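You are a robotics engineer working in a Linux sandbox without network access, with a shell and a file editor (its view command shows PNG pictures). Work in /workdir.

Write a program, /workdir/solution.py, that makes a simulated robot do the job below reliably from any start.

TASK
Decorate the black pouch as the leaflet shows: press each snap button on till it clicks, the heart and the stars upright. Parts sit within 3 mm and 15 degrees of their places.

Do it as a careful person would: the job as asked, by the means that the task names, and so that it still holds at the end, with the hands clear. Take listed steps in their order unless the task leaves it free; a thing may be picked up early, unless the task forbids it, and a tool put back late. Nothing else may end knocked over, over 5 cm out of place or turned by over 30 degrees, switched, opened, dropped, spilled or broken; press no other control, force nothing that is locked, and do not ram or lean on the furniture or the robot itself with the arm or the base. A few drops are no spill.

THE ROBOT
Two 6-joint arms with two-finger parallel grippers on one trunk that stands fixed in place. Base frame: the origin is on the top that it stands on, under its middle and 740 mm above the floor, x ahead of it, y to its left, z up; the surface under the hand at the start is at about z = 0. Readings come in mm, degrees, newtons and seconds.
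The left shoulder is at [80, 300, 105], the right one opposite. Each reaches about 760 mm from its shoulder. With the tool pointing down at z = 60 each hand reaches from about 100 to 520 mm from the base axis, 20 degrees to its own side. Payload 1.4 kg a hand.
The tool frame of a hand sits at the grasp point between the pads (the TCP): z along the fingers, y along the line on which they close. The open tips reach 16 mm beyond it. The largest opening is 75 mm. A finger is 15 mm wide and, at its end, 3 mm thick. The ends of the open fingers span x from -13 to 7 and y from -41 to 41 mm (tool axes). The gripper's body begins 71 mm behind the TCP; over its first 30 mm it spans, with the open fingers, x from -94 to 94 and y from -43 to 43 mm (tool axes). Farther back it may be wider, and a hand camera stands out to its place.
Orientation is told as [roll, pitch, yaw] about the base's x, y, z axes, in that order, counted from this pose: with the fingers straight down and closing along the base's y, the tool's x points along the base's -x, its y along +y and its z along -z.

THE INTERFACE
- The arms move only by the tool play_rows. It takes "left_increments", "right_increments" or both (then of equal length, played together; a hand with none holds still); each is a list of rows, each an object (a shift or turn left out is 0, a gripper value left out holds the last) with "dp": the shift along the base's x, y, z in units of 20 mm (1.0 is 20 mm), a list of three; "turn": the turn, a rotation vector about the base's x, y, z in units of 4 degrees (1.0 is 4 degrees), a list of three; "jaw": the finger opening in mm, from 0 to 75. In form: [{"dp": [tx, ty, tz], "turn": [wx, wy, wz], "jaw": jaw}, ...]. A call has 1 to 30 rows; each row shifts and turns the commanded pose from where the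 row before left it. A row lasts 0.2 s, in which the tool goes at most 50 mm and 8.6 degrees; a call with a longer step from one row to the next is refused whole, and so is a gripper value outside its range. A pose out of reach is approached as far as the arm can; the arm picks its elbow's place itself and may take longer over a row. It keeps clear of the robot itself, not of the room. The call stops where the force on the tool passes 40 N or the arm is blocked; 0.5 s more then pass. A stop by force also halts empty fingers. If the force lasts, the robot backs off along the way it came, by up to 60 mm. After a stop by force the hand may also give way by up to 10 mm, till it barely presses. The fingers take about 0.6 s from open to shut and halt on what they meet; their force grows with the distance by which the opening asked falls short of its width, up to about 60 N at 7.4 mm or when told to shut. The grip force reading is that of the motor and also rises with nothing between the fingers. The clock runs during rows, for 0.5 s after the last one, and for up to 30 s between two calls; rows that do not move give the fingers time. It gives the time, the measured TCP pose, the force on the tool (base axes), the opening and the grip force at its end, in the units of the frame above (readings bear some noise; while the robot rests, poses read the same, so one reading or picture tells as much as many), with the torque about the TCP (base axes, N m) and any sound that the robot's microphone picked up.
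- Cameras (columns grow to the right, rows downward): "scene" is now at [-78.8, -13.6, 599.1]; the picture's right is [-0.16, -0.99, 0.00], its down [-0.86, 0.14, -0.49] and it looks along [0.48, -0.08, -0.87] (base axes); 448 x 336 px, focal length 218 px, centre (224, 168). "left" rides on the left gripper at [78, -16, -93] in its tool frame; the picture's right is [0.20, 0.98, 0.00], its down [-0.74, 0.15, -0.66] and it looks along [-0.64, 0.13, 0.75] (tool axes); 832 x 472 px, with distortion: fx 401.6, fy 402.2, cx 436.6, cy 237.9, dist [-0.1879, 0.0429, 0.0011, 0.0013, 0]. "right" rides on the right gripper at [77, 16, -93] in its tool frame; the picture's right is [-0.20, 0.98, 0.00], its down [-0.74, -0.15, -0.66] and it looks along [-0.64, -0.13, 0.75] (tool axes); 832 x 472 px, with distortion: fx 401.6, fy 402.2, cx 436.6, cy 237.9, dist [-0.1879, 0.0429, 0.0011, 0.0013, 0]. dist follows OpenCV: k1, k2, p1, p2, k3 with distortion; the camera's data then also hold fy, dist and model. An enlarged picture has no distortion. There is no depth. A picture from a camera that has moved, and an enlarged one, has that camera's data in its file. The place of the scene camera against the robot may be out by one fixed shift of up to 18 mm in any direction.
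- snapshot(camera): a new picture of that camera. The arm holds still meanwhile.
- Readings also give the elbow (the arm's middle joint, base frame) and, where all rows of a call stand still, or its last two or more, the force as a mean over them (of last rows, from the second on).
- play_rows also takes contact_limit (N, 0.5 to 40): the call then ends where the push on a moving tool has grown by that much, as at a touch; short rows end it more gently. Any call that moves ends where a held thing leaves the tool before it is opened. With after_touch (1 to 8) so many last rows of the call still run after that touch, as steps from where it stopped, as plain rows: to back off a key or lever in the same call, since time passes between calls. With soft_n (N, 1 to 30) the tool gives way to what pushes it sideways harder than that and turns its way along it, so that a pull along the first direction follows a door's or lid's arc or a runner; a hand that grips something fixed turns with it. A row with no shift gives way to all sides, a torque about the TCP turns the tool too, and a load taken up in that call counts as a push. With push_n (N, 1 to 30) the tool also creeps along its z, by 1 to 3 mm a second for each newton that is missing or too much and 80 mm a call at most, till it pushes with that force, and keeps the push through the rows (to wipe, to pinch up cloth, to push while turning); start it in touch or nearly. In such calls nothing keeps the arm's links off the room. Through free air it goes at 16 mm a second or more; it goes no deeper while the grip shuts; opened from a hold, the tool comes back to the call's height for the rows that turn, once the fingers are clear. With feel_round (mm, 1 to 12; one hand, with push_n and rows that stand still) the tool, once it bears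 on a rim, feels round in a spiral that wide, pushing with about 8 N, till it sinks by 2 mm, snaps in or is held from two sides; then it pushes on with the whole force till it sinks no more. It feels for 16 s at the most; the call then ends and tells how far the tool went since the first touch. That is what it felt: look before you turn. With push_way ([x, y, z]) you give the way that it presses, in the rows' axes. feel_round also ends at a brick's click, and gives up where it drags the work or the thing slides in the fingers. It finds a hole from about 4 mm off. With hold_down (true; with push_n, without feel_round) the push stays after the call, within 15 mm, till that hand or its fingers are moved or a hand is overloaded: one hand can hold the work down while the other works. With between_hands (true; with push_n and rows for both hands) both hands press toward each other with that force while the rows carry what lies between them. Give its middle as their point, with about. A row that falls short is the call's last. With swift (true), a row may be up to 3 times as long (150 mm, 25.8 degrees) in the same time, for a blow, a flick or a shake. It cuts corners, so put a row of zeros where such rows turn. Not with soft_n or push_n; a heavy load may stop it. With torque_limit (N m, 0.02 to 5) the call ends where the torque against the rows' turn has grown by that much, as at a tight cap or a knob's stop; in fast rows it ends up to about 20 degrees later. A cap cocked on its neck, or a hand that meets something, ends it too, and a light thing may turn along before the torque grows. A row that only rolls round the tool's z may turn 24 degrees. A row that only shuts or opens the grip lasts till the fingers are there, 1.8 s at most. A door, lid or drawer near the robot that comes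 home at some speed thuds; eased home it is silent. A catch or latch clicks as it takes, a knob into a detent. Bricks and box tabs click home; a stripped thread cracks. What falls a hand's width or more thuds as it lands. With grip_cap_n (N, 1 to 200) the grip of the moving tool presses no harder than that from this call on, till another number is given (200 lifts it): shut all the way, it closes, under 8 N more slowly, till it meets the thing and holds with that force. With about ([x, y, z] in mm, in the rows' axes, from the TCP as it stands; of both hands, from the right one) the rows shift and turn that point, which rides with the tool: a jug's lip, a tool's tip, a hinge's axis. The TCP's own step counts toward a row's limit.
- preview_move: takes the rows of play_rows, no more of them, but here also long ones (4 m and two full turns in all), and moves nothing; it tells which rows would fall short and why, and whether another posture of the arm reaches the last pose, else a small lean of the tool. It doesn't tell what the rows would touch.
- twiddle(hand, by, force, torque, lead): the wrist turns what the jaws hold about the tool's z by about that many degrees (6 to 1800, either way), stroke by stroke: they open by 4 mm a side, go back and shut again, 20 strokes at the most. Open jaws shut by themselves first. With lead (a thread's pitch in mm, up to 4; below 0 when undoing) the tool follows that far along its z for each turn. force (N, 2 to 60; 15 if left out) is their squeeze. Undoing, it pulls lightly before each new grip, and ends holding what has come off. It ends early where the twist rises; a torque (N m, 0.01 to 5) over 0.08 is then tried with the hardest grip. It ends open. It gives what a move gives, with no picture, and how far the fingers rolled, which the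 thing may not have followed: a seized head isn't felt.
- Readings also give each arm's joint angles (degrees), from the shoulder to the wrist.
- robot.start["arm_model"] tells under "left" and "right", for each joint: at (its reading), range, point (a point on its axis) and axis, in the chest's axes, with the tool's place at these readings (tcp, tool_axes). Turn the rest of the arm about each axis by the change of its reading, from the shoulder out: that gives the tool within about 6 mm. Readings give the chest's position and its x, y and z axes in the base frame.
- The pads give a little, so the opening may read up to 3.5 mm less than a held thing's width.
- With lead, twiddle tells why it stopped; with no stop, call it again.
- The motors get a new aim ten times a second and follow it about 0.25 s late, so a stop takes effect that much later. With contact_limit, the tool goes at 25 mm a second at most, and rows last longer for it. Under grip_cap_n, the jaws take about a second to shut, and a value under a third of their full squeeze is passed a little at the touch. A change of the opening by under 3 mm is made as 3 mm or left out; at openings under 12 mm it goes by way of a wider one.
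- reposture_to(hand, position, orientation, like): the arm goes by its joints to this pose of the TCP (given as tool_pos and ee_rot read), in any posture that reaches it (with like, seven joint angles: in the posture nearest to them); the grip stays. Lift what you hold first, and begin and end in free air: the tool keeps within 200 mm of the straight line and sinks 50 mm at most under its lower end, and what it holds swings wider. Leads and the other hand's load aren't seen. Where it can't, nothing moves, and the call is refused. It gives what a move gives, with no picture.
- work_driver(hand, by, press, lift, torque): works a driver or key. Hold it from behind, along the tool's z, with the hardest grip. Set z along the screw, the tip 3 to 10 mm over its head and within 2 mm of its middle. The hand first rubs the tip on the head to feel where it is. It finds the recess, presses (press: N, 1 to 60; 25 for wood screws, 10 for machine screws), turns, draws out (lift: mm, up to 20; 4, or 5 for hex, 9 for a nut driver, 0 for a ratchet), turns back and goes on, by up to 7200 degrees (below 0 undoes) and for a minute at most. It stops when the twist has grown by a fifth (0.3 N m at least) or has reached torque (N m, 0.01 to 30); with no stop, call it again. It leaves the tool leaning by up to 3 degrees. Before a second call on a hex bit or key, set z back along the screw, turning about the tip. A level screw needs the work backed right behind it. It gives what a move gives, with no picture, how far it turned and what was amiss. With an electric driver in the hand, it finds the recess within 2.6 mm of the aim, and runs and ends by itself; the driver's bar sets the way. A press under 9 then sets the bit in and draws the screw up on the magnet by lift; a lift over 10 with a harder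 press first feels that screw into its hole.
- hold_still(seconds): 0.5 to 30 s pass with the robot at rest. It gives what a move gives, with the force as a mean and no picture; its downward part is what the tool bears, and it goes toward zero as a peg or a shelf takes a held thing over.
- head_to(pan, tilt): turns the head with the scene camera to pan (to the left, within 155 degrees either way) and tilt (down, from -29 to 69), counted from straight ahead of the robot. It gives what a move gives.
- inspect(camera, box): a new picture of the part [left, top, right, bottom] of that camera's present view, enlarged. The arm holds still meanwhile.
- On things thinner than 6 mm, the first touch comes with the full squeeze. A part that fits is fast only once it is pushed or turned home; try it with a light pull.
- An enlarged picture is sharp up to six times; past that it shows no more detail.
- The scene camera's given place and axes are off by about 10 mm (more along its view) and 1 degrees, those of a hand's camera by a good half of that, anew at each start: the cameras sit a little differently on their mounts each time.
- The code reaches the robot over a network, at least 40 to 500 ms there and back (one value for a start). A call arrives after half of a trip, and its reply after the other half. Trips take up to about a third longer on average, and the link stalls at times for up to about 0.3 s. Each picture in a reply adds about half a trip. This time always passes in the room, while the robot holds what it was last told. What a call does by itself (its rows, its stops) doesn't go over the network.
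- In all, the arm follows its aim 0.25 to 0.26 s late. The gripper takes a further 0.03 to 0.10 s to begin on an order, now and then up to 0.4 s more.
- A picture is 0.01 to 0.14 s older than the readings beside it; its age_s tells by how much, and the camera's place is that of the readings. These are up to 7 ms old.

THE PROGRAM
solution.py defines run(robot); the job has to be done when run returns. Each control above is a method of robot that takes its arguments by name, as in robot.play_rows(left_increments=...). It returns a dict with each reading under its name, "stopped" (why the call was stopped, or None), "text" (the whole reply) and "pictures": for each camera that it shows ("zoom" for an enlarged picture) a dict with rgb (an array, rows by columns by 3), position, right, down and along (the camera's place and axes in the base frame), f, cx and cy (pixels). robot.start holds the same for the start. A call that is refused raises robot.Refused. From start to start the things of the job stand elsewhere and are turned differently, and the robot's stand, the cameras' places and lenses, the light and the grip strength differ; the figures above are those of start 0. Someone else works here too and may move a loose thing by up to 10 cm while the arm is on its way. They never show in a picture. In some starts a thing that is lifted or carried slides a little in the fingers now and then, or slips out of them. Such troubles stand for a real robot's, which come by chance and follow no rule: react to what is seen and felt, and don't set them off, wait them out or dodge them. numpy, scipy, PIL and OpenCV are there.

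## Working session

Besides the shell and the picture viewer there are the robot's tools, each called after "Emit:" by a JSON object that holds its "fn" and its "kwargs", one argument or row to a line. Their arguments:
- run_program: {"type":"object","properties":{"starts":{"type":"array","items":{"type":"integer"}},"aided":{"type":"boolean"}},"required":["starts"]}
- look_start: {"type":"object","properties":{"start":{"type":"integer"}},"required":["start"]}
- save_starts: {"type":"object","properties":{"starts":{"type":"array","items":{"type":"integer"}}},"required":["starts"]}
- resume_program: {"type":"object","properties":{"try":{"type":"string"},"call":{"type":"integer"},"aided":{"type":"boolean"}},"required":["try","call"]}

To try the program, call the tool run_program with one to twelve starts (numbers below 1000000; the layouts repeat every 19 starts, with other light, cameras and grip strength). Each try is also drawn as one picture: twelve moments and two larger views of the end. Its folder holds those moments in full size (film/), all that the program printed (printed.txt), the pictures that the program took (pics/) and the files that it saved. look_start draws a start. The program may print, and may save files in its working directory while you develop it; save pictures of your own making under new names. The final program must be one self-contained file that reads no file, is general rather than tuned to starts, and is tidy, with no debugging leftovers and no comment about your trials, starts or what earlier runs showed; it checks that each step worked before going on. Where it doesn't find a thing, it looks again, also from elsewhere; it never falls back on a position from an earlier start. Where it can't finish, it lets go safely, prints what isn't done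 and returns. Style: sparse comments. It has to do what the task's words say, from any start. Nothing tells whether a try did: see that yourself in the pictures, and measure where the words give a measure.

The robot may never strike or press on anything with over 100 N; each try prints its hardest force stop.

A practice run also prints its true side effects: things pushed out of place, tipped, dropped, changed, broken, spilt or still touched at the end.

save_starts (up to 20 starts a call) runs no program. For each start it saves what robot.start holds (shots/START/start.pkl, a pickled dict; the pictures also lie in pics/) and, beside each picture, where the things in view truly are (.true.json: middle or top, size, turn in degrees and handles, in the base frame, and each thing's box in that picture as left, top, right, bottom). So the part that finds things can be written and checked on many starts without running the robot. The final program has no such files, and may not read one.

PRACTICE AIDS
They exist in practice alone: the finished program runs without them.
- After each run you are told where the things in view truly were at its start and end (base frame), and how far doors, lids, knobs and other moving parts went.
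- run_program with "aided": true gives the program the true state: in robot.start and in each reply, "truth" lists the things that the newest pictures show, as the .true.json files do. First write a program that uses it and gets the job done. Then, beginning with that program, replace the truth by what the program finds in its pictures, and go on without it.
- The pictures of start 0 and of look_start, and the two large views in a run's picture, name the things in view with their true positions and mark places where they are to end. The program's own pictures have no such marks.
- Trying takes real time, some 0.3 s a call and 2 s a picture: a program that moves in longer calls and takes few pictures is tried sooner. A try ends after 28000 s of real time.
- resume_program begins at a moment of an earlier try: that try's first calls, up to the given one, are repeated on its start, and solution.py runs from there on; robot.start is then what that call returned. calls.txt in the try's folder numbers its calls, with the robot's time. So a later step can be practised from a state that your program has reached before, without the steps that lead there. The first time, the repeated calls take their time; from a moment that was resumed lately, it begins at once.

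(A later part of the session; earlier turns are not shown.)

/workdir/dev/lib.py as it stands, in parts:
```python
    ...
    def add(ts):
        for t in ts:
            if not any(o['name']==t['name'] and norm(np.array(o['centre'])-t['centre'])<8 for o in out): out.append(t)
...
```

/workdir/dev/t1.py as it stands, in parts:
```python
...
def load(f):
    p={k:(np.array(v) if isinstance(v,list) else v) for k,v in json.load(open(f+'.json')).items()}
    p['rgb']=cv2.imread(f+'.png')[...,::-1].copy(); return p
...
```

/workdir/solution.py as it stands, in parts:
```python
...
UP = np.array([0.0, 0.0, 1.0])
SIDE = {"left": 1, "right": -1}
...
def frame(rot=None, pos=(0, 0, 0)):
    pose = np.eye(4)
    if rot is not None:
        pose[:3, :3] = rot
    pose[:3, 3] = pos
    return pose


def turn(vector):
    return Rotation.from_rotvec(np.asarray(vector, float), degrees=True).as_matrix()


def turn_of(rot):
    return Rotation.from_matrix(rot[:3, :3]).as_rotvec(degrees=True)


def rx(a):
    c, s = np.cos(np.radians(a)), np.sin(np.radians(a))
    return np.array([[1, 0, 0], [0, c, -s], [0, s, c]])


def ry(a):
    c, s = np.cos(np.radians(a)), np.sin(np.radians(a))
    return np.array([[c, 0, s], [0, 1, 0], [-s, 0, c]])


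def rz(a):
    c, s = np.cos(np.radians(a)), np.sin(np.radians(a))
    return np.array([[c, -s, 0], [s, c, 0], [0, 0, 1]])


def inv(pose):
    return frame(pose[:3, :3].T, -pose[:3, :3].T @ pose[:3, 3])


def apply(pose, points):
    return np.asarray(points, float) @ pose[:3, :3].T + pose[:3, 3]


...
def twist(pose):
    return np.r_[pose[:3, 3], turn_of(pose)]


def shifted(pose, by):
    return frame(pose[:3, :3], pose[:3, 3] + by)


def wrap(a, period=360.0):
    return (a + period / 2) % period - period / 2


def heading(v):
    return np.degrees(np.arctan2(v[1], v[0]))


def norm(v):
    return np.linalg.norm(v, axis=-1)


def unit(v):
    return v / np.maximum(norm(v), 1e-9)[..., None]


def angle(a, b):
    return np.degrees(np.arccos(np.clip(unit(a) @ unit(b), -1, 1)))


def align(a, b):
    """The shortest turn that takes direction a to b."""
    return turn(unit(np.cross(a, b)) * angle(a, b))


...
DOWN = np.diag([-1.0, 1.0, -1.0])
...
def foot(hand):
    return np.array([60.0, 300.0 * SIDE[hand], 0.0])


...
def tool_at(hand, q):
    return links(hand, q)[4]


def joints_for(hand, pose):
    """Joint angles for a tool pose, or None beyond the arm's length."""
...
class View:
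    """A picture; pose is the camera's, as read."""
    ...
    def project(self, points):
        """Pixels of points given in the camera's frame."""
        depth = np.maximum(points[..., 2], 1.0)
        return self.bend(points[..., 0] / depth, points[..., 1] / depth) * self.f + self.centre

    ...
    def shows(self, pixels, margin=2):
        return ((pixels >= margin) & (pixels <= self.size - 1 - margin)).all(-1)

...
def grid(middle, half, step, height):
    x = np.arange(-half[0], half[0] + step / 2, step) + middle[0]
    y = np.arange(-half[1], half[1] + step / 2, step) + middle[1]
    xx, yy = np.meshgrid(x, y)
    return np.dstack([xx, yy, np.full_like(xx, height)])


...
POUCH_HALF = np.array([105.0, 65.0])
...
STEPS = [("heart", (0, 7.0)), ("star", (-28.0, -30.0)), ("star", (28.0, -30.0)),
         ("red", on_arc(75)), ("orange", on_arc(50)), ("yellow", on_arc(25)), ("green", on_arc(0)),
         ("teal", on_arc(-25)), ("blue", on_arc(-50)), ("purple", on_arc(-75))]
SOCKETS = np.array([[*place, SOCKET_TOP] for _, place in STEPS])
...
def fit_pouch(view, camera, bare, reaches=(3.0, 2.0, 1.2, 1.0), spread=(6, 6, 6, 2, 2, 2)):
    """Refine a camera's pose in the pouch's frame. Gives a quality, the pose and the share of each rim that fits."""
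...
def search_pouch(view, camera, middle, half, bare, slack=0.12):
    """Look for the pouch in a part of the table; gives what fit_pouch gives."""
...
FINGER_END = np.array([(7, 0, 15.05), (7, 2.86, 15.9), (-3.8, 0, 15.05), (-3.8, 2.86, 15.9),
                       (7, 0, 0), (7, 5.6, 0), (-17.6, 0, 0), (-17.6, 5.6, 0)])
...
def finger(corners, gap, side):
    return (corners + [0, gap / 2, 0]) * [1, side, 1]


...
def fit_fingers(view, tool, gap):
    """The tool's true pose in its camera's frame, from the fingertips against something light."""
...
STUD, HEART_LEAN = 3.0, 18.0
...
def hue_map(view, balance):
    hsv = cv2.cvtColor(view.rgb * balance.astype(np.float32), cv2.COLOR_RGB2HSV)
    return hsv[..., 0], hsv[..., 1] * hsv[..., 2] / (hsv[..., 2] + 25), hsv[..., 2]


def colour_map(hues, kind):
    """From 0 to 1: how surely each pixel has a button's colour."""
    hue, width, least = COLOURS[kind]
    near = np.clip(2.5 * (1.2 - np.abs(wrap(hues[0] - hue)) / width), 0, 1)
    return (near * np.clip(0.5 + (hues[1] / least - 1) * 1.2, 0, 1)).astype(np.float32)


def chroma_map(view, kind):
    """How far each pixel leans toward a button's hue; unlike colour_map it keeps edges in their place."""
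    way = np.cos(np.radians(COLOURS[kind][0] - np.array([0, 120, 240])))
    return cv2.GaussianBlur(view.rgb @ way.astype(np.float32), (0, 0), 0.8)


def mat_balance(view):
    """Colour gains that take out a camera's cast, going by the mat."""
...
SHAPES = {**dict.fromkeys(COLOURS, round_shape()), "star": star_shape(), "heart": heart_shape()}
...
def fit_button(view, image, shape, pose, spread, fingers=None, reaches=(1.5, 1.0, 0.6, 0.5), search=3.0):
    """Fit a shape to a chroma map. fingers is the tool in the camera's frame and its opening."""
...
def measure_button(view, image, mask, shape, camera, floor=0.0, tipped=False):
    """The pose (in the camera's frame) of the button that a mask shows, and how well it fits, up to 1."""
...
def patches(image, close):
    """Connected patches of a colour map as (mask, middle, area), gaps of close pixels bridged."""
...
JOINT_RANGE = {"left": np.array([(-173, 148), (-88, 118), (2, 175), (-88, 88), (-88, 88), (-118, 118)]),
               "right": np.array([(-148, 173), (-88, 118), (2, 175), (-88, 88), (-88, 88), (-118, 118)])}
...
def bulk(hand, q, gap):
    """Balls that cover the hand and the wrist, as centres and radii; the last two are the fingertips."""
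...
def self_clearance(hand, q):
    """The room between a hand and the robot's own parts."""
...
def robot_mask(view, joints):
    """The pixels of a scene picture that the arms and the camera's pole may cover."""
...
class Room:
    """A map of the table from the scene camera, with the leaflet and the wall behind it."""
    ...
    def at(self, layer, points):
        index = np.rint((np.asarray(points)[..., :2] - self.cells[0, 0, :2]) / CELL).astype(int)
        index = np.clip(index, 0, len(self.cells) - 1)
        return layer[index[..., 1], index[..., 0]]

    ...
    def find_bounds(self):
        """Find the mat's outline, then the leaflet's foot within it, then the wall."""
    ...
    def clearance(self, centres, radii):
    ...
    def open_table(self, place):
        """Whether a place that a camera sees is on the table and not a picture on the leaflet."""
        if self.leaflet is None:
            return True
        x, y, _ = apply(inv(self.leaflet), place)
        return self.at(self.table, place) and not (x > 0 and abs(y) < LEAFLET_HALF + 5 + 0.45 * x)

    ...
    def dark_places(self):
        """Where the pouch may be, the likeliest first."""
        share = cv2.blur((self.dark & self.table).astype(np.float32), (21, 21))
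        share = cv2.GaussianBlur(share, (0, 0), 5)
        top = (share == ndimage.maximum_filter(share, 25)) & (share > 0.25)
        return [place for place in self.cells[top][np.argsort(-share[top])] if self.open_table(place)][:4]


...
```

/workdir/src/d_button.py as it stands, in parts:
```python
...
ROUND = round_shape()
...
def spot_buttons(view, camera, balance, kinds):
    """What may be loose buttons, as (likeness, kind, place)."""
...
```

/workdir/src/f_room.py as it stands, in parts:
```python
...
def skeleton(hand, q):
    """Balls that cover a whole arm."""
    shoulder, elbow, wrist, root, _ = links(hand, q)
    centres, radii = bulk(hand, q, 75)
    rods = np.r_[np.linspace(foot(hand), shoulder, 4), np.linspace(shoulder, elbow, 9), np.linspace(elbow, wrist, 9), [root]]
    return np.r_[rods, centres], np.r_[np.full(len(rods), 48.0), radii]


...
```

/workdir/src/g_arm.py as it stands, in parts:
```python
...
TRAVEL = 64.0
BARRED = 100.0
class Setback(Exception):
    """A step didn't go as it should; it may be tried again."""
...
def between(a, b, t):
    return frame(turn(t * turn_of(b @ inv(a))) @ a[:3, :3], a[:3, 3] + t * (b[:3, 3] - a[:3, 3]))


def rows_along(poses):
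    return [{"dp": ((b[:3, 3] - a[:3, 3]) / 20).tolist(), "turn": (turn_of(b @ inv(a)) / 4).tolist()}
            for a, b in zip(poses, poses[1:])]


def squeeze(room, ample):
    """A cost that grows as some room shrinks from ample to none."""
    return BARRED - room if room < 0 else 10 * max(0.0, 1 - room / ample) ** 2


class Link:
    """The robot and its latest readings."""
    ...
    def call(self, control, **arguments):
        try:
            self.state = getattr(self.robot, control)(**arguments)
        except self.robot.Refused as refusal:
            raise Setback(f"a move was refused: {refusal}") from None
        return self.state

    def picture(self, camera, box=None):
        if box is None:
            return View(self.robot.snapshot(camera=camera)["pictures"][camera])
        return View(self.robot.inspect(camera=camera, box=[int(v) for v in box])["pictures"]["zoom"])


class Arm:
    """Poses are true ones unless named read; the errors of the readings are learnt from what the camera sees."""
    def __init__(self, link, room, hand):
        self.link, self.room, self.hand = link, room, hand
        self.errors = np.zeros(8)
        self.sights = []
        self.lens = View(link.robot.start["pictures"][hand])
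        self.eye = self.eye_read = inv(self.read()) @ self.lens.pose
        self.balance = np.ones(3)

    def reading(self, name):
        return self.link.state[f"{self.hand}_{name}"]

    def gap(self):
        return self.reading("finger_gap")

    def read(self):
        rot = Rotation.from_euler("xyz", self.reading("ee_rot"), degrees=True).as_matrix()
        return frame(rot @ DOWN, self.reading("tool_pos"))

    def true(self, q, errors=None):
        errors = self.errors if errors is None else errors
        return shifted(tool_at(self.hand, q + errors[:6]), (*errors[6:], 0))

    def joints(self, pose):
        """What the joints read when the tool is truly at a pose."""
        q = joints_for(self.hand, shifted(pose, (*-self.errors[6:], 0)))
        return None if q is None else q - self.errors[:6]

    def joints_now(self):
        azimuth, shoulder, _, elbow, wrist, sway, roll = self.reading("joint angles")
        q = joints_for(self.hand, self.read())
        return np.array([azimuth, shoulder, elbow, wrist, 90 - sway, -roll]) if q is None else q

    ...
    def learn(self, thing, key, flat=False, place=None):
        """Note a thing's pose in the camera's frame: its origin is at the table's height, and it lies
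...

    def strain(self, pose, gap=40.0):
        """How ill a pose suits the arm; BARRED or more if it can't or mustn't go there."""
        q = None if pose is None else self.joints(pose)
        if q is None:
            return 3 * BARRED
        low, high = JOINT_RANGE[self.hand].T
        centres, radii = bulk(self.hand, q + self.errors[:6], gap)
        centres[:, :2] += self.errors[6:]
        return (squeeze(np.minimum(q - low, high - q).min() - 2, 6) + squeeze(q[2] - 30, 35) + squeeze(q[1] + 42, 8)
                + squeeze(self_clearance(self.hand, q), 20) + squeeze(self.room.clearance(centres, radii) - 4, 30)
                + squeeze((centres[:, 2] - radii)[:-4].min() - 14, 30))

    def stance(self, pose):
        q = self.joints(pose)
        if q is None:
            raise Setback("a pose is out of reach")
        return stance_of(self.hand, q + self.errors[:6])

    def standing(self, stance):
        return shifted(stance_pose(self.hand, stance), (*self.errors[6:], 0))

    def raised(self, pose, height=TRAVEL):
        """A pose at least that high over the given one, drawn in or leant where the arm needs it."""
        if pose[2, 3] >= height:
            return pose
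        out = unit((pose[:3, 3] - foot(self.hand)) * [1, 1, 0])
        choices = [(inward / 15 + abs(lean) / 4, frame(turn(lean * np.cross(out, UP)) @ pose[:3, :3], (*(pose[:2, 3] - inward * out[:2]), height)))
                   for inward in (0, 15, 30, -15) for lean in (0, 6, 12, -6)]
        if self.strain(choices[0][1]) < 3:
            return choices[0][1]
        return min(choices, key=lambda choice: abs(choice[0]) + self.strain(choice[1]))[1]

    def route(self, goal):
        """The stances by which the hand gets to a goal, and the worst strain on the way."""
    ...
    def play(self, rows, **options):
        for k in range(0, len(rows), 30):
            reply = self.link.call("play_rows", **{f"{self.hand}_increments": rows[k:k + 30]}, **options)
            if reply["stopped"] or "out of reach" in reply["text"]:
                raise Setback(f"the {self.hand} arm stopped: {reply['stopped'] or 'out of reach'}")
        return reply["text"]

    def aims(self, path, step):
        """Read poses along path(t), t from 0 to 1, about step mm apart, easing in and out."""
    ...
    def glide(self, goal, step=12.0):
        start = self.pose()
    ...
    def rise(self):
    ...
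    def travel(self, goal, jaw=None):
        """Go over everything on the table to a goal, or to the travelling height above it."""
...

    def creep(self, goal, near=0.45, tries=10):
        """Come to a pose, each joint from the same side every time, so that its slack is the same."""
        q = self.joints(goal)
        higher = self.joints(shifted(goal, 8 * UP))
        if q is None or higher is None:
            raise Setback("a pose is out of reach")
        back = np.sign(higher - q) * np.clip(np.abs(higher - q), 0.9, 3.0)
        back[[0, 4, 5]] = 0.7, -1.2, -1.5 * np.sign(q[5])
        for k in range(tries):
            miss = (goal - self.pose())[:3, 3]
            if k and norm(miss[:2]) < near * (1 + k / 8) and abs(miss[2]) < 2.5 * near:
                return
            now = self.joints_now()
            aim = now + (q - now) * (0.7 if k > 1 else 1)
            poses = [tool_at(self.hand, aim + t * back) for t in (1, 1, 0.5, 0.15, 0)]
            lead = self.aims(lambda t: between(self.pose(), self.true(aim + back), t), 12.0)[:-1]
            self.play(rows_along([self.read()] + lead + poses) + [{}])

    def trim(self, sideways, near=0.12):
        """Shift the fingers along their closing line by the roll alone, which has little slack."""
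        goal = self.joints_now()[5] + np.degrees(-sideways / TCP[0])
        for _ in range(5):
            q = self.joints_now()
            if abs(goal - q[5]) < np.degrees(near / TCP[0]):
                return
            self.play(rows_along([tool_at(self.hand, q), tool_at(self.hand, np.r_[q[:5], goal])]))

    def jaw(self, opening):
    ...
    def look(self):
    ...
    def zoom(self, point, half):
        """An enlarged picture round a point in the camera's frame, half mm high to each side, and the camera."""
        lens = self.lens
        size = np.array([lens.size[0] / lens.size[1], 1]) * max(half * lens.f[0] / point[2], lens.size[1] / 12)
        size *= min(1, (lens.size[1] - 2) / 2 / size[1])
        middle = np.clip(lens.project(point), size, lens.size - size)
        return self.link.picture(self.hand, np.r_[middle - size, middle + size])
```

```bash
cd /workdir && python3 - <<'EOF'
s=open('src/g_arm.py').read()
s=s.replace('''        self.balance = np.ones(3)
''','''        self.balance = np.ones(3)
        self.home = self.neighbour = None
''')
a=s.index('    def strain'); b=s.index('    def stance(self')
s=s[:a]+'''    def strain(self, pose, gap=40.0):
        """How ill a pose suits the arm; BARRED or more if it can't or mustn't go there."""
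        q = self.joints(pose)
        if q is None:
            return 3 * BARRED
        low, high = JOINT_RANGE[self.hand].T
        cost = squeeze(np.minimum(q - low, high - q).min() - 2, 6) + squeeze(q[2] - 30, 35) + squeeze(q[1] + 42, 8)
        if cost >= BARRED:
            return cost
        centres, radii = bulk(self.hand, q + self.errors[:6], gap)
        centres[:, :2] += self.errors[6:]
        under = 28.0 * (self.room.at(self.room.open, centres) < radii)
        beside = norm(centres[:, None] - self.neighbour[0]) - self.neighbour[1]
        return (cost + squeeze(self_clearance(self.hand, q), 20) + squeeze(self.room.clearance(centres, radii) - 4, 30)
                + squeeze((centres[:, 2] - radii - under)[:-4].min() - 3, 20) + squeeze((beside.min(1) - radii).min() - 25, 40))

'''+s[b:]
a=s.index('    def creep'); b=s.index('    def trim')
s=s[:a]+'''    def reach(self, goal, near=0.8):
        for _ in range(5):
            self.glide(goal)
            if norm((goal - self.pose())[:3, 3]) < near:
                return

    def creep(self, base, height, near, tries=12):
        """Come down to a height over a pose, each joint from the same side every time, so that its slack is
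        the same; near is for the tool's x, since trim can see to its y."""
        goal = shifted(base, height * UP)
        low, high, q = self.joints(base), self.joints(shifted(base, 8 * UP)), self.joints(goal)
        if low is None or high is None or q is None:
            raise Setback("a pose is out of reach")
        back = np.sign(high - low) * np.clip(np.abs(high - low), 0.9, 3.0)
        back[[0, 4, 5]] = 0.7, -1.2, 1.5
        for k in range(tries):
            start, now = self.pose(), self.joints_now()
            aim = now + (q - now) * (0.7 if k > 1 else 1)
            lead = self.aims(lambda t: between(start, self.true(aim + back), t), 12.0)
            self.play(rows_along([self.read()] + lead + [tool_at(self.hand, aim + t * back) for t in (1, 0.5, 0.15, 0)]) + [{}])
            miss = np.abs((inv(self.pose()) @ goal)[:3, 3])
            if (miss < np.array([near * (1 + k / 8), 1.5, 1.2 + near])).all():
                return

'''+s[b:]
s=s.replace('''to each side, and the camera."""''','''to each side."""''')
s=s.replace("inward / 15 + abs(lean) / 4,","abs(inward) / 15 + abs(lean) / 4,").replace("abs(choice[0]) + self","choice[0] + self")
s=s.replace('''        q = None if pose is None else self.joints(pose)''','''        q = self.joints(pose)''')
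open('src/g_arm.py','w').write(s)
EOF
cat > src/h_plan.py <<'EOF'


# ---------------------------------------------------------------- choosing how to hold a button and where to take it

PAD = np.array([0.5, 0.0, 11.5])
SPINS = range(0, 360, 18)
OPENING = 13.0


def holds(kind, upright):
    """Where the pads may meet a button: turn of their line, the point between them, the width there."""
    if kind == "heart":
        return [(spin, np.array([0, 5.5, 7.5]), 27.2) for spin in (90, 270)]
    if kind == "star":
        ways = [(0, 1.35, 25.7)] + [(90, 4.4, 27.0)] * (not upright)
        return [(spin + across + flip, rz(spin) @ [0, off, 7.5], width)
                for spin in range(0, 360, 72) for across, off, width in ways for flip in (0, 180)]
    return [(spin, np.array([0, 0, 7.5]), 20.0) for spin in SPINS]


def fingertips(gap):
    return np.concatenate([finger(FINGER_END[:4], gap, side) for side in (-1, 1)])


def lean_of(pose):
    return angle(pose[:3, 2], UP)


def grasps(kind, button, floor):
    """The ways to take a button as it lies: (price, the tool in the button's frame, width, a name for like ways)."""
    upright = lean_of(button) < 35
    for spin, middle, width in holds(kind, upright):
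        for tilt in range(-27, 28, 9) if upright else range(-180, 180, 8):
            rot = rz(spin) @ ry(tilt) @ DOWN
            axes = button[:3, :3] @ rot
            slant, skew = angle(axes[:, 2], -UP), abs(angle(axes[:, 1], UP) - 90)
            if slant > 43 or skew > 24:
                continue
            grasp = frame(rot, middle - rot @ PAD)
            tips = apply(grasp, fingertips(width + OPENING))
            back = max(0.0, (floor + 3.0 - apply(button, tips)[:, 2].min()) / -axes[2, 2])
            if upright:
                back = max(back, (3.4 - tips[:, 2].min()) / -rot[2, 2])
            price = 0.25 * back ** 2 + (skew / 7) ** 2 + (min(abs(tilt), 30) / 14) ** 2 + (slant / 25) ** 2
            yield price, grasp @ frame(None, (0, 0, -back)), width, (spin % (SHAPES[kind].period or 1), tilt, round(back))


def seats(step):
    """The button's poses on the pouch that will do, with the stud's end on top of the socket, and their prices."""
    kind = STEPS[step][0]
    spins = {"heart": (0, -5, 5), "star": range(0, 360, 72)}.get(kind, SPINS)
    return [(3.0 * (kind == "heart" and spin != 0), frame(rz(spin), SOCKETS[step])) for spin in spins]


def crowding(tool, gap, things):
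    """A cost for fingers that come near things, given as place and radius."""
    tips = apply(tool, np.r_[fingertips(gap), [(-11, s * (gap / 2 + 4), 6) for s in (-1, 1)]])
    room = min((norm((tips - place)[:, :2]).min() - radius for place, radius in things), default=99)
    return squeeze(max(room, 0), 7) + 5 * max(0, min(-room, 4))


def best_seat(arm, step, held, width, pouch, seated):
    """The cost and the seat that suit an arm best, with a button held at that pose in the tool's frame."""
    others = [(apply(pouch, SOCKETS[k]), 10 if SHAPES[STEPS[k][0]] is ROUND else 14) for k in seated]
    marks = apply(pouch, np.delete(SOCKETS, step, 0))
    best = 3 * BARRED, None
    for price, seat in seats(step):
        tool = pouch @ seat @ inv(held)
        cost = price + arm.strain(tool, width)
        if cost < min(best[0], BARRED):
            hover = shifted(tool, 20 * UP)
            shown = arm.lens.shows(arm.lens.project(apply(inv(hover @ arm.eye), marks)), 30).sum()
            cost += (arm.strain(hover, width) + crowding(tool, width + 7, others) + 0.4 * (9 - shown)
                     + (arm.joints(tool)[5] / 70) ** 2)
            best = min(best, (cost, seat), key=lambda choice: choice[0])
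    return best


def resting(kind, rot, place):
    """A button's pose with its middle over a place and its lowest point on the table."""
    shape = SHAPES[kind]
    return frame(rot, (*(place - rot @ shape.middle)[:2], -(shape.hull @ rot[2]).min()))
EOF
cat > src/i_job.py <<'EOF'


# ---------------------------------------------------------------- the job

class Job:
    def __init__(self, robot):
        self.link, self.room = Link(robot), Room()
        self.arms = [Arm(self.link, self.room, hand) for hand in SIDE]
        self.lens = View(robot.start["pictures"]["scene"])
        self.balance = mat_balance(self.lens, self.lens.pose, grid((110, 0), (60, 200), 8, 0).reshape(-1, 3))
        self.ready = []
        self.active = None
        self.pouch, self.pouch_key = None, 0
        self.seated = []
        self.leads = []
        self.relays = 0
        self.tried = []
        self.note_arms()

    # ---- the two arms

    def note_arms(self):
        for arm, other in zip(self.arms, self.arms[::-1]):
            arm.neighbour = skeleton(other.hand, other.joints_now() if other.home is None else other.joints(other.standing(other.home)))

    def choose_home(self, arm, azimuths):
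        """A place out of the way, as early in the list as the wall allows."""
        for azimuth in azimuths:
            stance = np.array([azimuth * SIDE[arm.hand], 230 if abs(azimuth) > 40 else 200, 125, 0, 0, 0])
            goal = arm.standing(stance)
            if arm.strain(goal) < 8 and arm.route(goal)[1] < 8:
                return stance
        return np.array([arm.joints_now()[0], 200, 130, 0, 0, 0])

    def use(self, arm):
        """Make way for an arm, or with None for the scene camera."""
        if self.active not in (None, arm):
            self.active.travel(self.active.standing(self.active.home))
        self.active = arm
        if arm and arm not in self.ready:
            self.find_fingers(arm)
            self.meet_pouch(arm)
            self.ready.append(arm)

    def find_fingers(self, arm):
        """Find where the camera truly sits on the hand, and its colour cast, over bare mat."""
        choices = []
        for azimuth in range(-75, 76, 15):
            for radius in (240, 290, 340):
                pose = arm.standing([azimuth, radius, 85, 0, 0, 0])
                bare = min(self.room.at(self.room.open, apply(pose, (-50, y, 0))) for y in (-55, 0, 55))
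                choices.append((arm.strain(pose, 75) + (60 - min(bare, 60)) + abs(azimuth) / 50, pose))
        best = 0.0, None
        for _, pose in sorted(choices, key=lambda choice: choice[0])[:12:2]:
            arm.travel(pose, jaw=75)
            tool = inv(arm.eye_read)
            view = arm.zoom(apply(tool, (0, 0, 8)), 34)
            tool, share = fit_fingers(view, tool, arm.gap())
            note('fingers', h=arm.hand, tool=tool, share=share)
            if share > best[0]:
                best = share, tool
                arm.balance = mat_balance(view, arm.camera(), apply(frame(pose[:3, :3], pose[:3, 3] * [1, 1, 0]), grid((-40, 0), (40, 40), 4, 0)).reshape(-1, 3))
            if share > 0.93:
                break
        if best[0] < 0.6:
            raise Setback(f"the {arm.hand} camera doesn't show the fingertips clearly")
        arm.eye = inv(best[1])

    # ---- looking from the head

    def scene(self, pan, tilt, zoom=1.0):
        self.link.call("head_to", pan=pan, tilt=tilt)
        middle = self.lens.size / 2
        view = self.link.picture("scene", None if zoom == 1 else np.r_[middle - middle / zoom, middle + middle / zoom])
        self.room.add(view, self.balance, robot_mask(view, {arm.hand: arm.joints_now() for arm in self.arms}))
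        note('scene', J={arm.hand: arm.joints_now() for arm in self.arms}, zoom=zoom)
        return view

    def begin(self):
        for arm in self.arms:
            arm.travel(arm.standing([arm.joints_now()[0], 200, 130, 0, 0, 0]))
            self.note_arms()
        for pans in ((25, -25), (0, 60, -60)):
            for pan in pans:
                self.scene(pan, 52)
            if self.room.find_bounds():
                break
        for arm in self.arms:
            arm.home = self.choose_home(arm, (130, 110, 90, 70, 50, 20, 0, -15) if self.room.wall else ())
            arm.travel(arm.standing(arm.home))
            self.note_arms()
        self.survey()

    def survey(self):
        self.use(None)
        self.leads = []
        for pan, tilt in ((55, 46), (0, 62), (-55, 46)):
            view = self.scene(pan, tilt, 2.0)
            self.add_leads(view, view.pose, self.balance, True)
        self.room.find_bounds()

    def add_leads(self, view, camera, balance, from_scene):
        for likeness, kind, place in spot_buttons(view, camera, balance, COLOURS):
            if likeness > 0.1 and self.room.open_table(place) and not self.is_seated(kind, place):
                self.leads.append((likeness, kind, place, from_scene))

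    def is_seated(self, kind, place):
        """Whether a patch of colour, taken to be on the table, may be a button that is on the pouch already."""
        return any(norm((apply(self.pouch, SOCKETS[step]) - place)[:2]) < 40 for step in self.seated if STEPS[step][0] == kind)

    # ---- the pouch

    def look_from(self, arm, place, height, rolls=(0, 35, -35, 70, -70, 105, -105), backs=(12,)):
        """The cost and the best pose for looking at a place."""
        azimuth = heading(place - foot(arm.hand))
        best = 3 * BARRED, None
        for back in backs:
            for roll in rolls:
                for tilt in (0, -12, -24, 12, 24):
                    rot = rz(azimuth + roll) @ ry(tilt) @ DOWN
                    pose = frame(rot, place * [1, 1, 0] + rz(azimuth + roll)[:, 0] * (back + 0.9 * height * np.tan(np.radians(tilt))) + height * UP)
                    cost = arm.strain(pose, 75) + abs(roll) / 60 + abs(tilt) / 10 + abs(back - backs[0]) / 15
                    best = min(best, (cost, pose), key=lambda choice: choice[0])
            if best[0] < 6:
                break
        return best

    def see_pouch(self, arm, middle=None):
        """Measure the pouch from where the hand is; gives the picture and the sockets' shares, or None."""
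        view, camera = arm.look(), arm.camera()
        quality = 0.0
        if middle is None:
            middle = self.pouch[:2, 3]
            quality, pose, shares = fit_pouch(view, inv(self.pouch) @ camera, self.seated)
        if quality < 3.0:
            quality, pose, shares = search_pouch(view, camera, arm.balance, middle, 210, self.seated)
        note('pouch', h=arm.hand, q=quality, pose=pose, seated=list(self.seated), cam=camera, shares=shares)
        if quality < 2.2:
            return None
        seen = camera @ inv(pose)
        first = not any(flat for *_, flat, _ in arm.sights)
        if not first and (norm((seen - self.pouch)[:2, 3]) > 12 or abs(turn_of(seen @ inv(self.pouch))[2]) > 5):
            self.pouch_key += 1
        tie = middle if first and norm(seen[:2, 3] - middle) < 60 else None
        arm.learn(inv(pose), ("pouch", self.pouch_key), True, tie)
        self.pouch = arm.camera() @ inv(pose)
        return view, shares

    def meet_pouch(self, arm):
        """Find the pouch with a hand's camera; a new arm takes several views, to learn its errors."""
        for again in range(2):
            places = [] if self.pouch is None or again else [self.pouch[:3, 3]]
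            if again:
                self.survey()
                self.active = arm
            for place in places or self.room.dark_places():
                cost, pose = self.look_from(arm, place, 90, backs=(0, -50, -100, -150, -200))
                if cost >= BARRED:
                    continue
                arm.travel(pose, jaw=None if arm in self.ready else 75)
                if self.see_pouch(arm, place[:2]):
                    for rolls in ((45, 25, 65), (-45, -25, -65)) * (arm not in self.ready):
                        cost, pose = self.look_from(arm, self.pouch[:3, 3], 70, rolls, (0, -50, -100))
                        if cost < 20:
                            arm.travel(pose)
                            self.see_pouch(arm)
                    return
        raise Setback("the pouch isn't to be seen")

    # ---- finding a button

    def nearest_arm(self, place):
        choices = [(self.look_from(arm, place, TRAVEL, backs=(12, -30, -80))[0] + norm((place - foot(arm.hand))[:2]) / 100
                    + 2 * (arm is not self.active), arm) for arm in self.arms]
        return min(choices, key=lambda choice: choice[0])[1]

    def floor_at(self, place):
        return 14.0 * (np.abs(apply(inv(self.pouch), place)[:2]) < POUCH_HALF).all()

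    def measure(self, arm, kind, place):
        """The pose of a button of that kind near a place that the hand's camera sees, or None."""
        camera = arm.camera()
        view = arm.zoom(apply(inv(camera), place), 26)
        hues, image = hue_map(view, arm.balance), chroma_map(view, kind)
        scale = view.f[0] / apply(inv(camera), place)[2]
        masks = []
        for strict in (False, True)[:1 + (kind == "star")]:
            labels, largest = patches(colour_map(hues, kind, strict), 2.5 * scale)
            masks += [labels == k for k in largest[:2] if 30 < (labels == k).sum() / scale ** 2 < 900]
        best = 0.0, None
        for tipped in (False, True):
            for mask in masks:
                pose, quality = measure_button(view, image, mask, SHAPES[kind], camera, self.floor_at(place), tipped)
                if abs(wrap(np.median(wrap(hues[0][mask] - COLOURS[kind][0])))) < 0.65 * COLOURS[kind][1]:
                    best = max(best, (quality - 0.03 * tipped, pose), key=lambda fit: fit[0])
            if best[0] > 0.84:
                break
        note('measure', h=arm.hand, kind=kind, q=best[0], pose=best[1], cam=camera, balance=arm.balance, place=place)
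        return camera @ best[1] if best[0] > 0.68 else None

    def examine(self, arm, kind, place, from_scene=False):
        """Go and look for a button near a place. Gives its pose, or None."""
        self.use(arm)
        for _ in range(2):
            cost, pose = self.look_from(arm, place, TRAVEL, backs=(12, -30, -80))
            if cost >= BARRED:
                return None
            arm.travel(pose, jaw=75)
            view, camera = arm.look(), arm.camera()
            before = len(self.leads)
            self.add_leads(view, camera, arm.balance, False)
            near = [(likeness - norm((spot - place)[:2]) / 100, spot) for likeness, other, spot, _ in self.leads[before:]
                    if other == kind and norm((spot - place)[:2]) < 70]
            if not near:
                return None
            spot = max(near, key=lambda lead: lead[0])[1]
            button = self.measure(arm, kind, spot)
            if button is not None:
                local = inv(camera) @ button
                if lean_of(button) < 25 and abs(button[2, 3]) < 9:
                    arm.learn(local, object(), False, place if from_scene and norm((spot - place)[:2]) < 50 else None)
                return arm.camera() @ local
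            if norm((spot - place)[:2]) < 22:
                return None
            place, from_scene = spot, False
        return None

    def leads_for(self, kind):
        """The places where a button may be, the likeliest first."""
        taken = [max((lead for lead in self.leads if lead[1] == other), key=lambda lead: lead[0], default=None)
                 for other in COLOURS if other not in (kind, "star")]

        def worth(lead):
            claimed = any(other and other[0] > 0.5 and norm(other[2] - lead[2]) < 14 for other in taken)
            return (lead[0] + 0.3 * lead[3]) * (0.4 if claimed else 1)

        return sorted((lead for lead in self.leads if lead[1] == kind), key=worth, reverse=True)

    def forget(self, kind, place, radius):
        self.leads = [lead for lead in self.leads if lead[1] != kind or norm((lead[2] - place)[:2]) > radius]

    def sweep(self):
        """Look over the table with the hands' cameras, a picture at each turn."""
        for arm in sorted(self.arms, key=lambda arm: arm is not self.active):
            for azimuth, radius, roll in ((75, 215, 0), (25, 215, 0), (-25, 215, 0), (-70, 215, 0), (40, 230, 100), (40, 230, -100), (-40, 230, -100), (110, 215, 0)):
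                pose = arm.standing([azimuth * SIDE[arm.hand], radius, 135, 0, 0, roll * SIDE[arm.hand]])
                if arm.strain(pose, 75) < 20 and arm.route(pose)[1] < 20:
                    self.use(arm)
                    arm.travel(pose, jaw=0)
                    self.add_leads(arm.look(), arm.camera(), arm.balance, False)
                    yield

    def locate(self, kind):
        """Find a loose button. Gives the arm that is over it and its pose."""
        def rounds():
            yield 0.3
            if self.stale:
                self.survey()
                yield 0.3
            for _ in self.sweep():
                yield 0.3
            yield 0.0
            self.survey()
            yield 0.0

        for least in rounds():
            for _ in range(6):
                leads = [lead for lead in self.leads_for(kind) if lead[0] > least]
                if not leads:
                    break
                _, _, place, from_scene = leads[0]
                arm = self.nearest_arm(place)
                button = self.examine(arm, kind, place, from_scene)
                self.forget(kind, place, 30)
                if button is not None:
                    return arm, button
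                self.stale = True
        raise Setback(f"no loose {kind} button is to be seen")

    # ---- taking it

    def choose_grasp(self, step, button):
        """The arm, the tool's pose in the button's frame and the width that suit the whole step best."""
        kind = STEPS[step][0]
        place = apply(button, SHAPES[kind].middle)
        things = [(lead[2], 13) for lead in self.leads if lead[0] > 0.5 and 24 < norm((lead[2] - place)[:2]) < 70]
        things += [(apply(self.pouch, SOCKETS[k]), 13) for k in self.seated]
        floor = apply(button, SHAPES[kind].hull)[:, 2].min()
        floor = floor if floor > 6 else max(floor, 0) / 2
        best, onward = (3 * BARRED,), {}
        for arm in self.arms:
            for price, grasp, width, name in grasps(kind, button, floor):
                tool = button @ grasp
                cost = price + arm.strain(tool, width + OPENING) + 1.5 * (arm is not self.active)
                if cost >= min(best[0], BARRED):
                    continue
                cost += arm.strain(tool @ frame(None, (0, 0, -22)), width + OPENING) + crowding(tool, width + OPENING, things)
                cost += (arm.joints(tool)[5] / 80) ** 2 + 6 * sum(norm(turn_of(tool @ inv(old))) < 25 for old in self.tried)
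                if floor < 6:
                    cost += squeeze(self.room.at(self.room.wide_open, apply(tool, fingertips(width + OPENING))).min(), 14)
                if (arm, name) not in onward:
                    lean = angle(grasp[:3, 2], -UP)
                    direct = best_seat(arm, step, inv(grasp), width, self.pouch, self.seated)[0] if lean < 30 else BARRED
                    onward[arm, name] = min(direct, self.relay_price() + 0.6 * max(0, lean - 30))
                if cost < BARRED:
                    best = min(best, (cost + onward[arm, name], arm, grasp, width), key=lambda choice: choice[0])
        if len(best) == 1:
            raise Setback(f"no hand can get at the {kind} button")
        note('grasp', kind=kind, cost=best[0], h=best[1].hand, grasp=best[2], button=button)
        return best[1:]

    def relay_price(self):
        return 22.0 + 15 * self.relays

    def refit(self, arm, kind, held, spread, search):
        """Measure a button anew, from its pose in the tool's frame."""
        tool = inv(arm.eye)
        view = arm.zoom(apply(tool @ held, SHAPES[kind].middle), 19 + search)
        pose, share = fit_button(view, chroma_map(view, kind), SHAPES[kind], tool @ held, spread, (tool, arm.gap()),
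                                 (2.5, 2, 1.5, 1, 0.6, 0.5), search)
        note('fit', h=arm.hand, kind=kind, pose=pose, prior=tool @ held, q=share, fingers=(tool, arm.gap()), cam=arm.camera(), spread=spread, search=search)
        if share < 0.6:
            raise Setback(f"the {kind} button isn't where it was")
        return arm.eye @ pose

    def take(self, arm, kind, button, grasp, width):
        """Pick a button up. Gives its pose in the tool's frame."""
        self.tried.append(button @ grasp)
        arm.travel(button @ grasp @ frame(None, (0, 0, -22)), jaw=width + OPENING)
        for back, search in ((19, 7), (0, 3), (0, 3), (0, 3)):
            if back == 0:
                arm.glide(button @ grasp @ frame(None, (0, 0, -2.5)))
            arm.reach(button @ grasp @ frame(None, (0, 0, -back)), 2.0 if back else 0.9)
            held = self.refit(arm, kind, inv(arm.pose()) @ button, (4, 4, 4, 1.5, 1.5, 4), search)
            button = arm.pose() @ held
            miss = (held @ grasp)[:3, 3]
            if (np.abs(miss) < (2.0, 2.5, 1.4)).all():
                break
        else:
            raise Setback(f"the fingers don't get round the {kind} button")
        arm.trim(miss[1])
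        held = inv(arm.pose()) @ button
        arm.jaw(0)
        note('shut', miss=miss, gap=arm.gap(), held=held)
        if not width - 4.5 < arm.gap() < width + 2.5:
            raise Setback(f"the fingers didn't shut on the {kind} button")
        arm.glide(shifted(arm.pose(), 14 * UP))
        return self.refit(arm, kind, held, (3, 3, 3, 10, 10, 10), 4)

    def let_go(self, arm, width):
        """Open, and go straight back from the button."""
        arm.jaw(width + 7)
        arm.glide(arm.pose() @ frame(None, (0, 0, -20)))

    def set_down(self, arm, step, held, width):
        """Put a held button on the bare mat, as upright as may be, where it is handier. Gives its pose."""
        kind = STEPS[step][0]
        lean = angle(held[:3, 2], -UP)
        spots = [spot for spot in self.room.cells[::7, ::7].reshape(-1, 3) if self.room.at(self.room.open, spot) > 40
                 and norm(spot - foot(arm.hand)) < 520 and self.room.at(self.room.table, spot) and self.room.open_table(spot)
                 and all(norm((lead[2] - spot)[:2]) > 50 for lead in self.leads if lead[0] > 0.5)
                 and (np.abs(apply(inv(self.pouch), spot)[:2]) > POUCH_HALF + 40).any()]
        finishers = []
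        for other in self.arms:
            for price, grasp, wide, name in grasps(kind, resting(kind, rx(-HEART_LEAN * (kind == "heart")), np.zeros(3)), 0):
                if name[1] in (-18, 0, 18) and all(name != f[4] or other is not f[1] for f in finishers):
                    finishers.append((price + best_seat(other, step, inv(grasp), wide, self.pouch, self.seated)[0], other, grasp, wide, name))
        ease, other, grasp, wide, _ = min(finishers, key=lambda finisher: finisher[0])
        spots.sort(key=lambda spot: max(abs(norm(spot - foot(a.hand)) - 300) for a in (arm, other)) - 0.7 * min(self.room.at(self.room.open, spot), 110))
        period = SHAPES[kind].period or 18
        best = (3 * BARRED,)
        for spot in spots[:14]:
            after = [other.strain(tool, wide + OPENING) + abs(other.joints(tool)[5]) / 50 if other.joints(tool) is not None else BARRED
                     for tool in (resting(kind, rz(spin), spot) @ grasp for spin in SPINS)]
            for slant in {min(lean, most) for most in (25, 33, 41)}:
                righted = align(held[:3, 2], turn(unit(np.cross(-UP, held[:3, 2])) * (lean - slant)) @ -UP)
                for spin in SPINS:
                    rot = rz(spin) @ DOWN @ align(turn(unit(np.cross(-UP, held[:3, 2])) * slant) @ -UP, -UP)
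                    button = resting(kind, rot @ held[:3, :3], spot)
                    tool = button @ inv(held)
                    cost = arm.strain(tool, width + 7) + 0.5 * (lean - slant)
                    if cost < min(best[0], BARRED):
                        turned = round(heading(button[:3, 0]) / 18)
                        cost += arm.strain(arm.raised(tool), width) + abs(arm.joints(tool)[5]) / 80 - 0.05 * min(self.room.at(self.room.open, spot), 90)
                        cost += min(after[(turned + k) % len(SPINS)] for k in range(0, len(SPINS), period // 18)) / (1 if lean < 60 else 20)
                        best = min(best, (cost, button), key=lambda choice: choice[0])
        if best[0] >= 2 * BARRED:
            raise Setback(f"there is no room to set the {kind} button down")
        tool = best[1] @ inv(held)
        arm.travel(tool)
        held = self.refit(arm, kind, held, (3, 3, 3, 6, 6, 6), 4)
        button = resting(kind, (tool @ held)[:3, :3], apply(best[1], SHAPES[kind].middle))
        arm.glide(shifted(button @ inv(held), 5 * UP))
        arm.reach(shifted(button @ inv(held), -0.5 * UP), 1.2)
        self.let_go(arm, width)
        return button

    # ---- pressing it on

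    def press(self, arm, step, held, width):
        """Set the stud in its socket and push till it clicks."""
        kind = STEPS[step][0]
        cost, seat = best_seat(arm, step, held, width, self.pouch, self.seated)
        arm.travel(self.pouch @ seat @ inv(held))
        for attempt in range(6):
            for _ in range(4):
                base = self.pouch @ seat @ inv(held)
                arm.creep(base, 19, 1.5, 3)
                if not self.see_pouch(arm):
                    raise Setback("the pouch isn't where it was")
                held = self.refit(arm, kind, held, (3, 3, 3, 5, 5, 5), 4)
                if norm((self.pouch @ seat @ inv(held) - base)[:3, 3]) < 6:
                    break
            base = self.pouch @ seat @ inv(held)
            arm.creep(base, 2.5, 0.3)
            arm.trim((inv(arm.pose()) @ shifted(base, 2.5 * UP))[1, 3])
            self.probe(arm, step, held, seat)
            clicked = False
            for force in (12, 22, 30):
                text = arm.play([{}] * 10, push_n=force, push_way=[0, 0, -1])
                note('push', force=force, text=text, stud=inv(self.pouch @ seat) @ arm.pose() @ held, F=arm.reading('wrist_force'))
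                if "click" in text:
                    clicked = True
                    break
            arm.play([{}] * 12, push_n=1, push_way=[0, 0, -1])
            self.pouch_key += 1
            if clicked:
                self.seated.append(step)
                self.let_go(arm, width)
                return
            arm.glide(shifted(arm.pose(), 12 * UP))
        raise Setback(f"the {kind} button doesn't click")

    def probe(self, arm, step, held, seat):
        pass

    def do_step(self, step):
        kind = STEPS[step][0]
        self.relays, self.tried, self.stale = 0, [], False
        arm, button = self.locate(kind)
        for _ in range(5):
            taker, grasp, width = self.choose_grasp(step, button)
            if taker is not arm:
                arm, button = taker, self.examine(taker, kind, apply(button, SHAPES[kind].middle))
                if button is None:
                    raise Setback(f"the {kind} button isn't where it was")
                continue
            self.forget(kind, button[:3, 3], 50)
            held = self.take(arm, kind, button, grasp, width)
            if angle(held[:3, 2], -UP) < 36 and best_seat(arm, step, held, width, self.pouch, self.seated)[0] < self.relay_price() + 5:
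                return self.press(arm, step, held, width)
            button = self.set_down(arm, step, held, width)
            self.relays += 1
            button = self.examine(arm, kind, apply(button, SHAPES[kind].middle))
EOF
cat > dev/dbg.py <<'EOF'


import pickle,time,traceback
np.set_printoptions(precision=2, suppress=True, linewidth=200)
LOG=[]
class Spy:
    def __init__(s,robot,replay=None,upto=0):
        s._r=robot; s.Refused=robot.Refused; s.n=0; s.old=[]; s.start=robot.start
        if replay:
            L=pickle.load(open(replay+'/log.pkl','rb')); s.start=L[0][2]; s.old=[e for e in L[1:] if not e[0].startswith('note')][:upto]
        s.truth=s.start.get('truth',[]); LOG.append(('start',{},s.start)); globals()['SPY']=s
    def __getattr__(s,name):
        def f(**k):
            if s.n<len(s.old):
                assert s.old[s.n][0]==name,(s.n,name,s.old[s.n][0]); r=s.old[s.n][2]
            else: r=getattr(s._r,name)(**k)
            s.n+=1; LOG.append((name,k,r))
            if r.get('truth'): s.truth=r['truth']
            return r
        return f
def note(tag,**k): LOG.append(('note:'+tag,k,{}))
def dump(): pickle.dump(LOG,open('log.pkl','wb'))
def extra(r): return [l for l in r['text'].split('\n') if not l.startswith(('left_','right_','left joints','right joints','time','chest','head'))]
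EOF
cat > dev/e10.py <<'EOF'
def run(robot):
    robot=Spy(robot); job=Job(robot)
    def probe(arm,step,held,seat):
        v=arm.look(); q,pose,_=fit_pouch(v,inv(job.pouch)@arm.camera(),job.seated)
        note('probe',q=q,stud=inv(seat)@pose@inv(arm.eye)@held,exp=inv(job.pouch@seat)@arm.pose()@held)
    job.probe=probe
    try:
        job.begin(); job.use(job.nearest_arm(job.room.dark_places()[0]))
        for step in range(5):
            try: job.do_step(step); print(step,'ok',robot.n)
            except Setback as e:
                print(step,e,robot.n); a=job.active; a.jaw(50); a.rise()
    finally: dump()
EOF
cat > dev/rep.py <<'EOF'
exec(open('dev/lib.py').read())
L=pickle.load(open(sys.argv[1]+'/log.pkl','rb')); a,b=(int(sys.argv[2]),int(sys.argv[3])) if len(sys.argv)>2 else (0,9999); n=0; only=sys.argv[4].split(',') if len(sys.argv)>4 else None
f=lambda x,d=1:np.array2string(np.round(np.asarray(x,float),d),separator=' ',max_line_width=300,formatter={'float_kind':lambda v:'%g'%(v+0)})
truth=[]
for name,k,r in L[1:]:
    if not name.startswith('note'):
        n+=1; truth=r.get('truth') or truth
        if a<=n<=b and (r.get('stopped') or 'out of reach' in r.get('text','')): print(n,'STOP',r['stopped'])
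        continue
    t=name[5:]
    if not a<=n<=b or (only and t not in only): continue
    if t=='fingers': print(n,t,k['h'],round(k['share'],2))
    elif t=='pouch': print(n,t,k['h'][0],round(k['q'],1),f(twist(k['cam']@inv(k['pose']))))
    elif t=='measure': print(n,t,k['h'][0],k['kind'],round(k['q'],2),k['pose'] is not None and (f((k['cam']@k['pose'])[:3,3]),round(lean_of(k['cam']@k['pose']))))
    elif t=='grasp': print(n,t,k['h'][0],round(k['cost'],1),'tilt',round(angle(k['grasp'][:3,2],-UP)),'q',f(joints_for(k['h'],k['button']@k['grasp']),0))
    elif t=='fit': print(n,t,round(k['q'],2),'d',f((inv(k['fingers'][0])@k['pose']-inv(k['fingers'][0])@k['prior'])[:3,3]),f(turn_of(inv(k['fingers'][0])@k['pose']@inv(k['prior'])@k['fingers'][0])),'at',f(apply(inv(k['fingers'][0])@k['pose'],(0,0,7.5))),'gap',k['fingers'][1])
    elif t=='shut': print(n,t,f(k['miss']),k['gap'])
    elif t=='probe': print(n,t,round(k['q'],1),f(twist(k['stud']),2),f(k['exp'][:3,3],2))
    elif t=='push': print(n,t,k['force'],f(twist(k['stud'])),f(k['F'],0),[l[:150] for l in k['text'].split('\n') if not l.startswith(('left','right','time','chest','head'))])
    elif t=='log': print(n,k['text'])
EOF
cat src/[a-w]_*.py dev/dbg.py dev/e10.py > solution.py
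```

```text
(no output)
```

Emit:
{"fn": "run_program", "kwargs": {
  "starts": [0],
  "aided": true
}}

```text
start 0: the program ran to its end; ended at 508 s after 324 calls; force stops 1, the hardest at 40 N; side effects: none; picture: runs/018_start0/film.png
truly, at the start (base frame, mm): leather pouch middle [305.0, -140.0, 7.0], turned -90.0 degrees; round snap button middle [158.0, -61.0, 8.0], turned -96.0 degrees; star snap button middle [426.0, -17.0, 6.0], turned -126.0 degrees; round snap button middle [216.0, 59.0, 8.0], turned 95.0 degrees; round snap button middle [361.0, 221.0, 8.0], turned -23.0 degrees; round snap button middle [132.0, 99.0, 8.0], turned -82.0 degrees; round snap button middle [391.0, -320.0, 8.0], turned -21.0 degrees; round snap button middle [301.0, -464.0, 8.0], turned 30.0 degrees; heart snap button middle [422.0, -219.0, 7.0], turned 46.0 degrees; star snap button middle [434.0, -395.0, 6.0], turned 123.0 degrees; round snap button middle [191.0, -157.0, 8.0], turned 96.0 degrees; spare snap button middle [318.0, -360.0, 17.0], turned -90.0 degrees; button board middle [295.0, -360.0, 6.0], turned -90.0 degrees; spare snap button middle [318.0, 124.0, 17.0], turned -90.0 degrees; leaflet middle [584.0, -135.0, 133.0], turned -91.0 degrees; button board middle [295.0, 80.0, 6.0], turned -90.0 degrees
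truly, at the end (base frame, mm): leather pouch middle [299.0, -136.0, 7.0], turned -91.0 degrees; round snap button middle [158.0, -61.0, 8.0], turned -96.0 degrees; round snap button middle [285.0, -60.0, 23.0], turned 55.0 degrees; round snap button middle [361.0, 221.0, 8.0], turned -23.0 degrees; round snap button middle [315.0, -76.0, 23.0], turned 12.0 degrees; heart snap button middle [301.0, -136.0, 22.0], turned -92.0 degrees; star snap button middle [264.0, -164.0, 21.0], turned -162.0 degrees; round snap button middle [191.0, -157.0, 8.0], turned 96.0 degrees; button board middle [295.0, 80.0, 6.0], turned -90.0 degrees; spare snap button middle [318.0, 124.0, 17.0], turned -90.0 degrees; leaflet middle [584.0, -135.0, 133.0], turned -91.0 degrees; button board middle [295.0, -360.0, 6.0], turned -90.0 degrees
0 the pouch isn't where it was 68
1 the fingers didn't shut on the star button 82
2 the right arm stopped: stopped in row 7 (right hand): the force on the tool passed its limit at 40 N (the readings are from after the stop); the commanded pose is now the measured one 146
3 the red button doesn't click 258
4 the pouch isn't where it was 322
```

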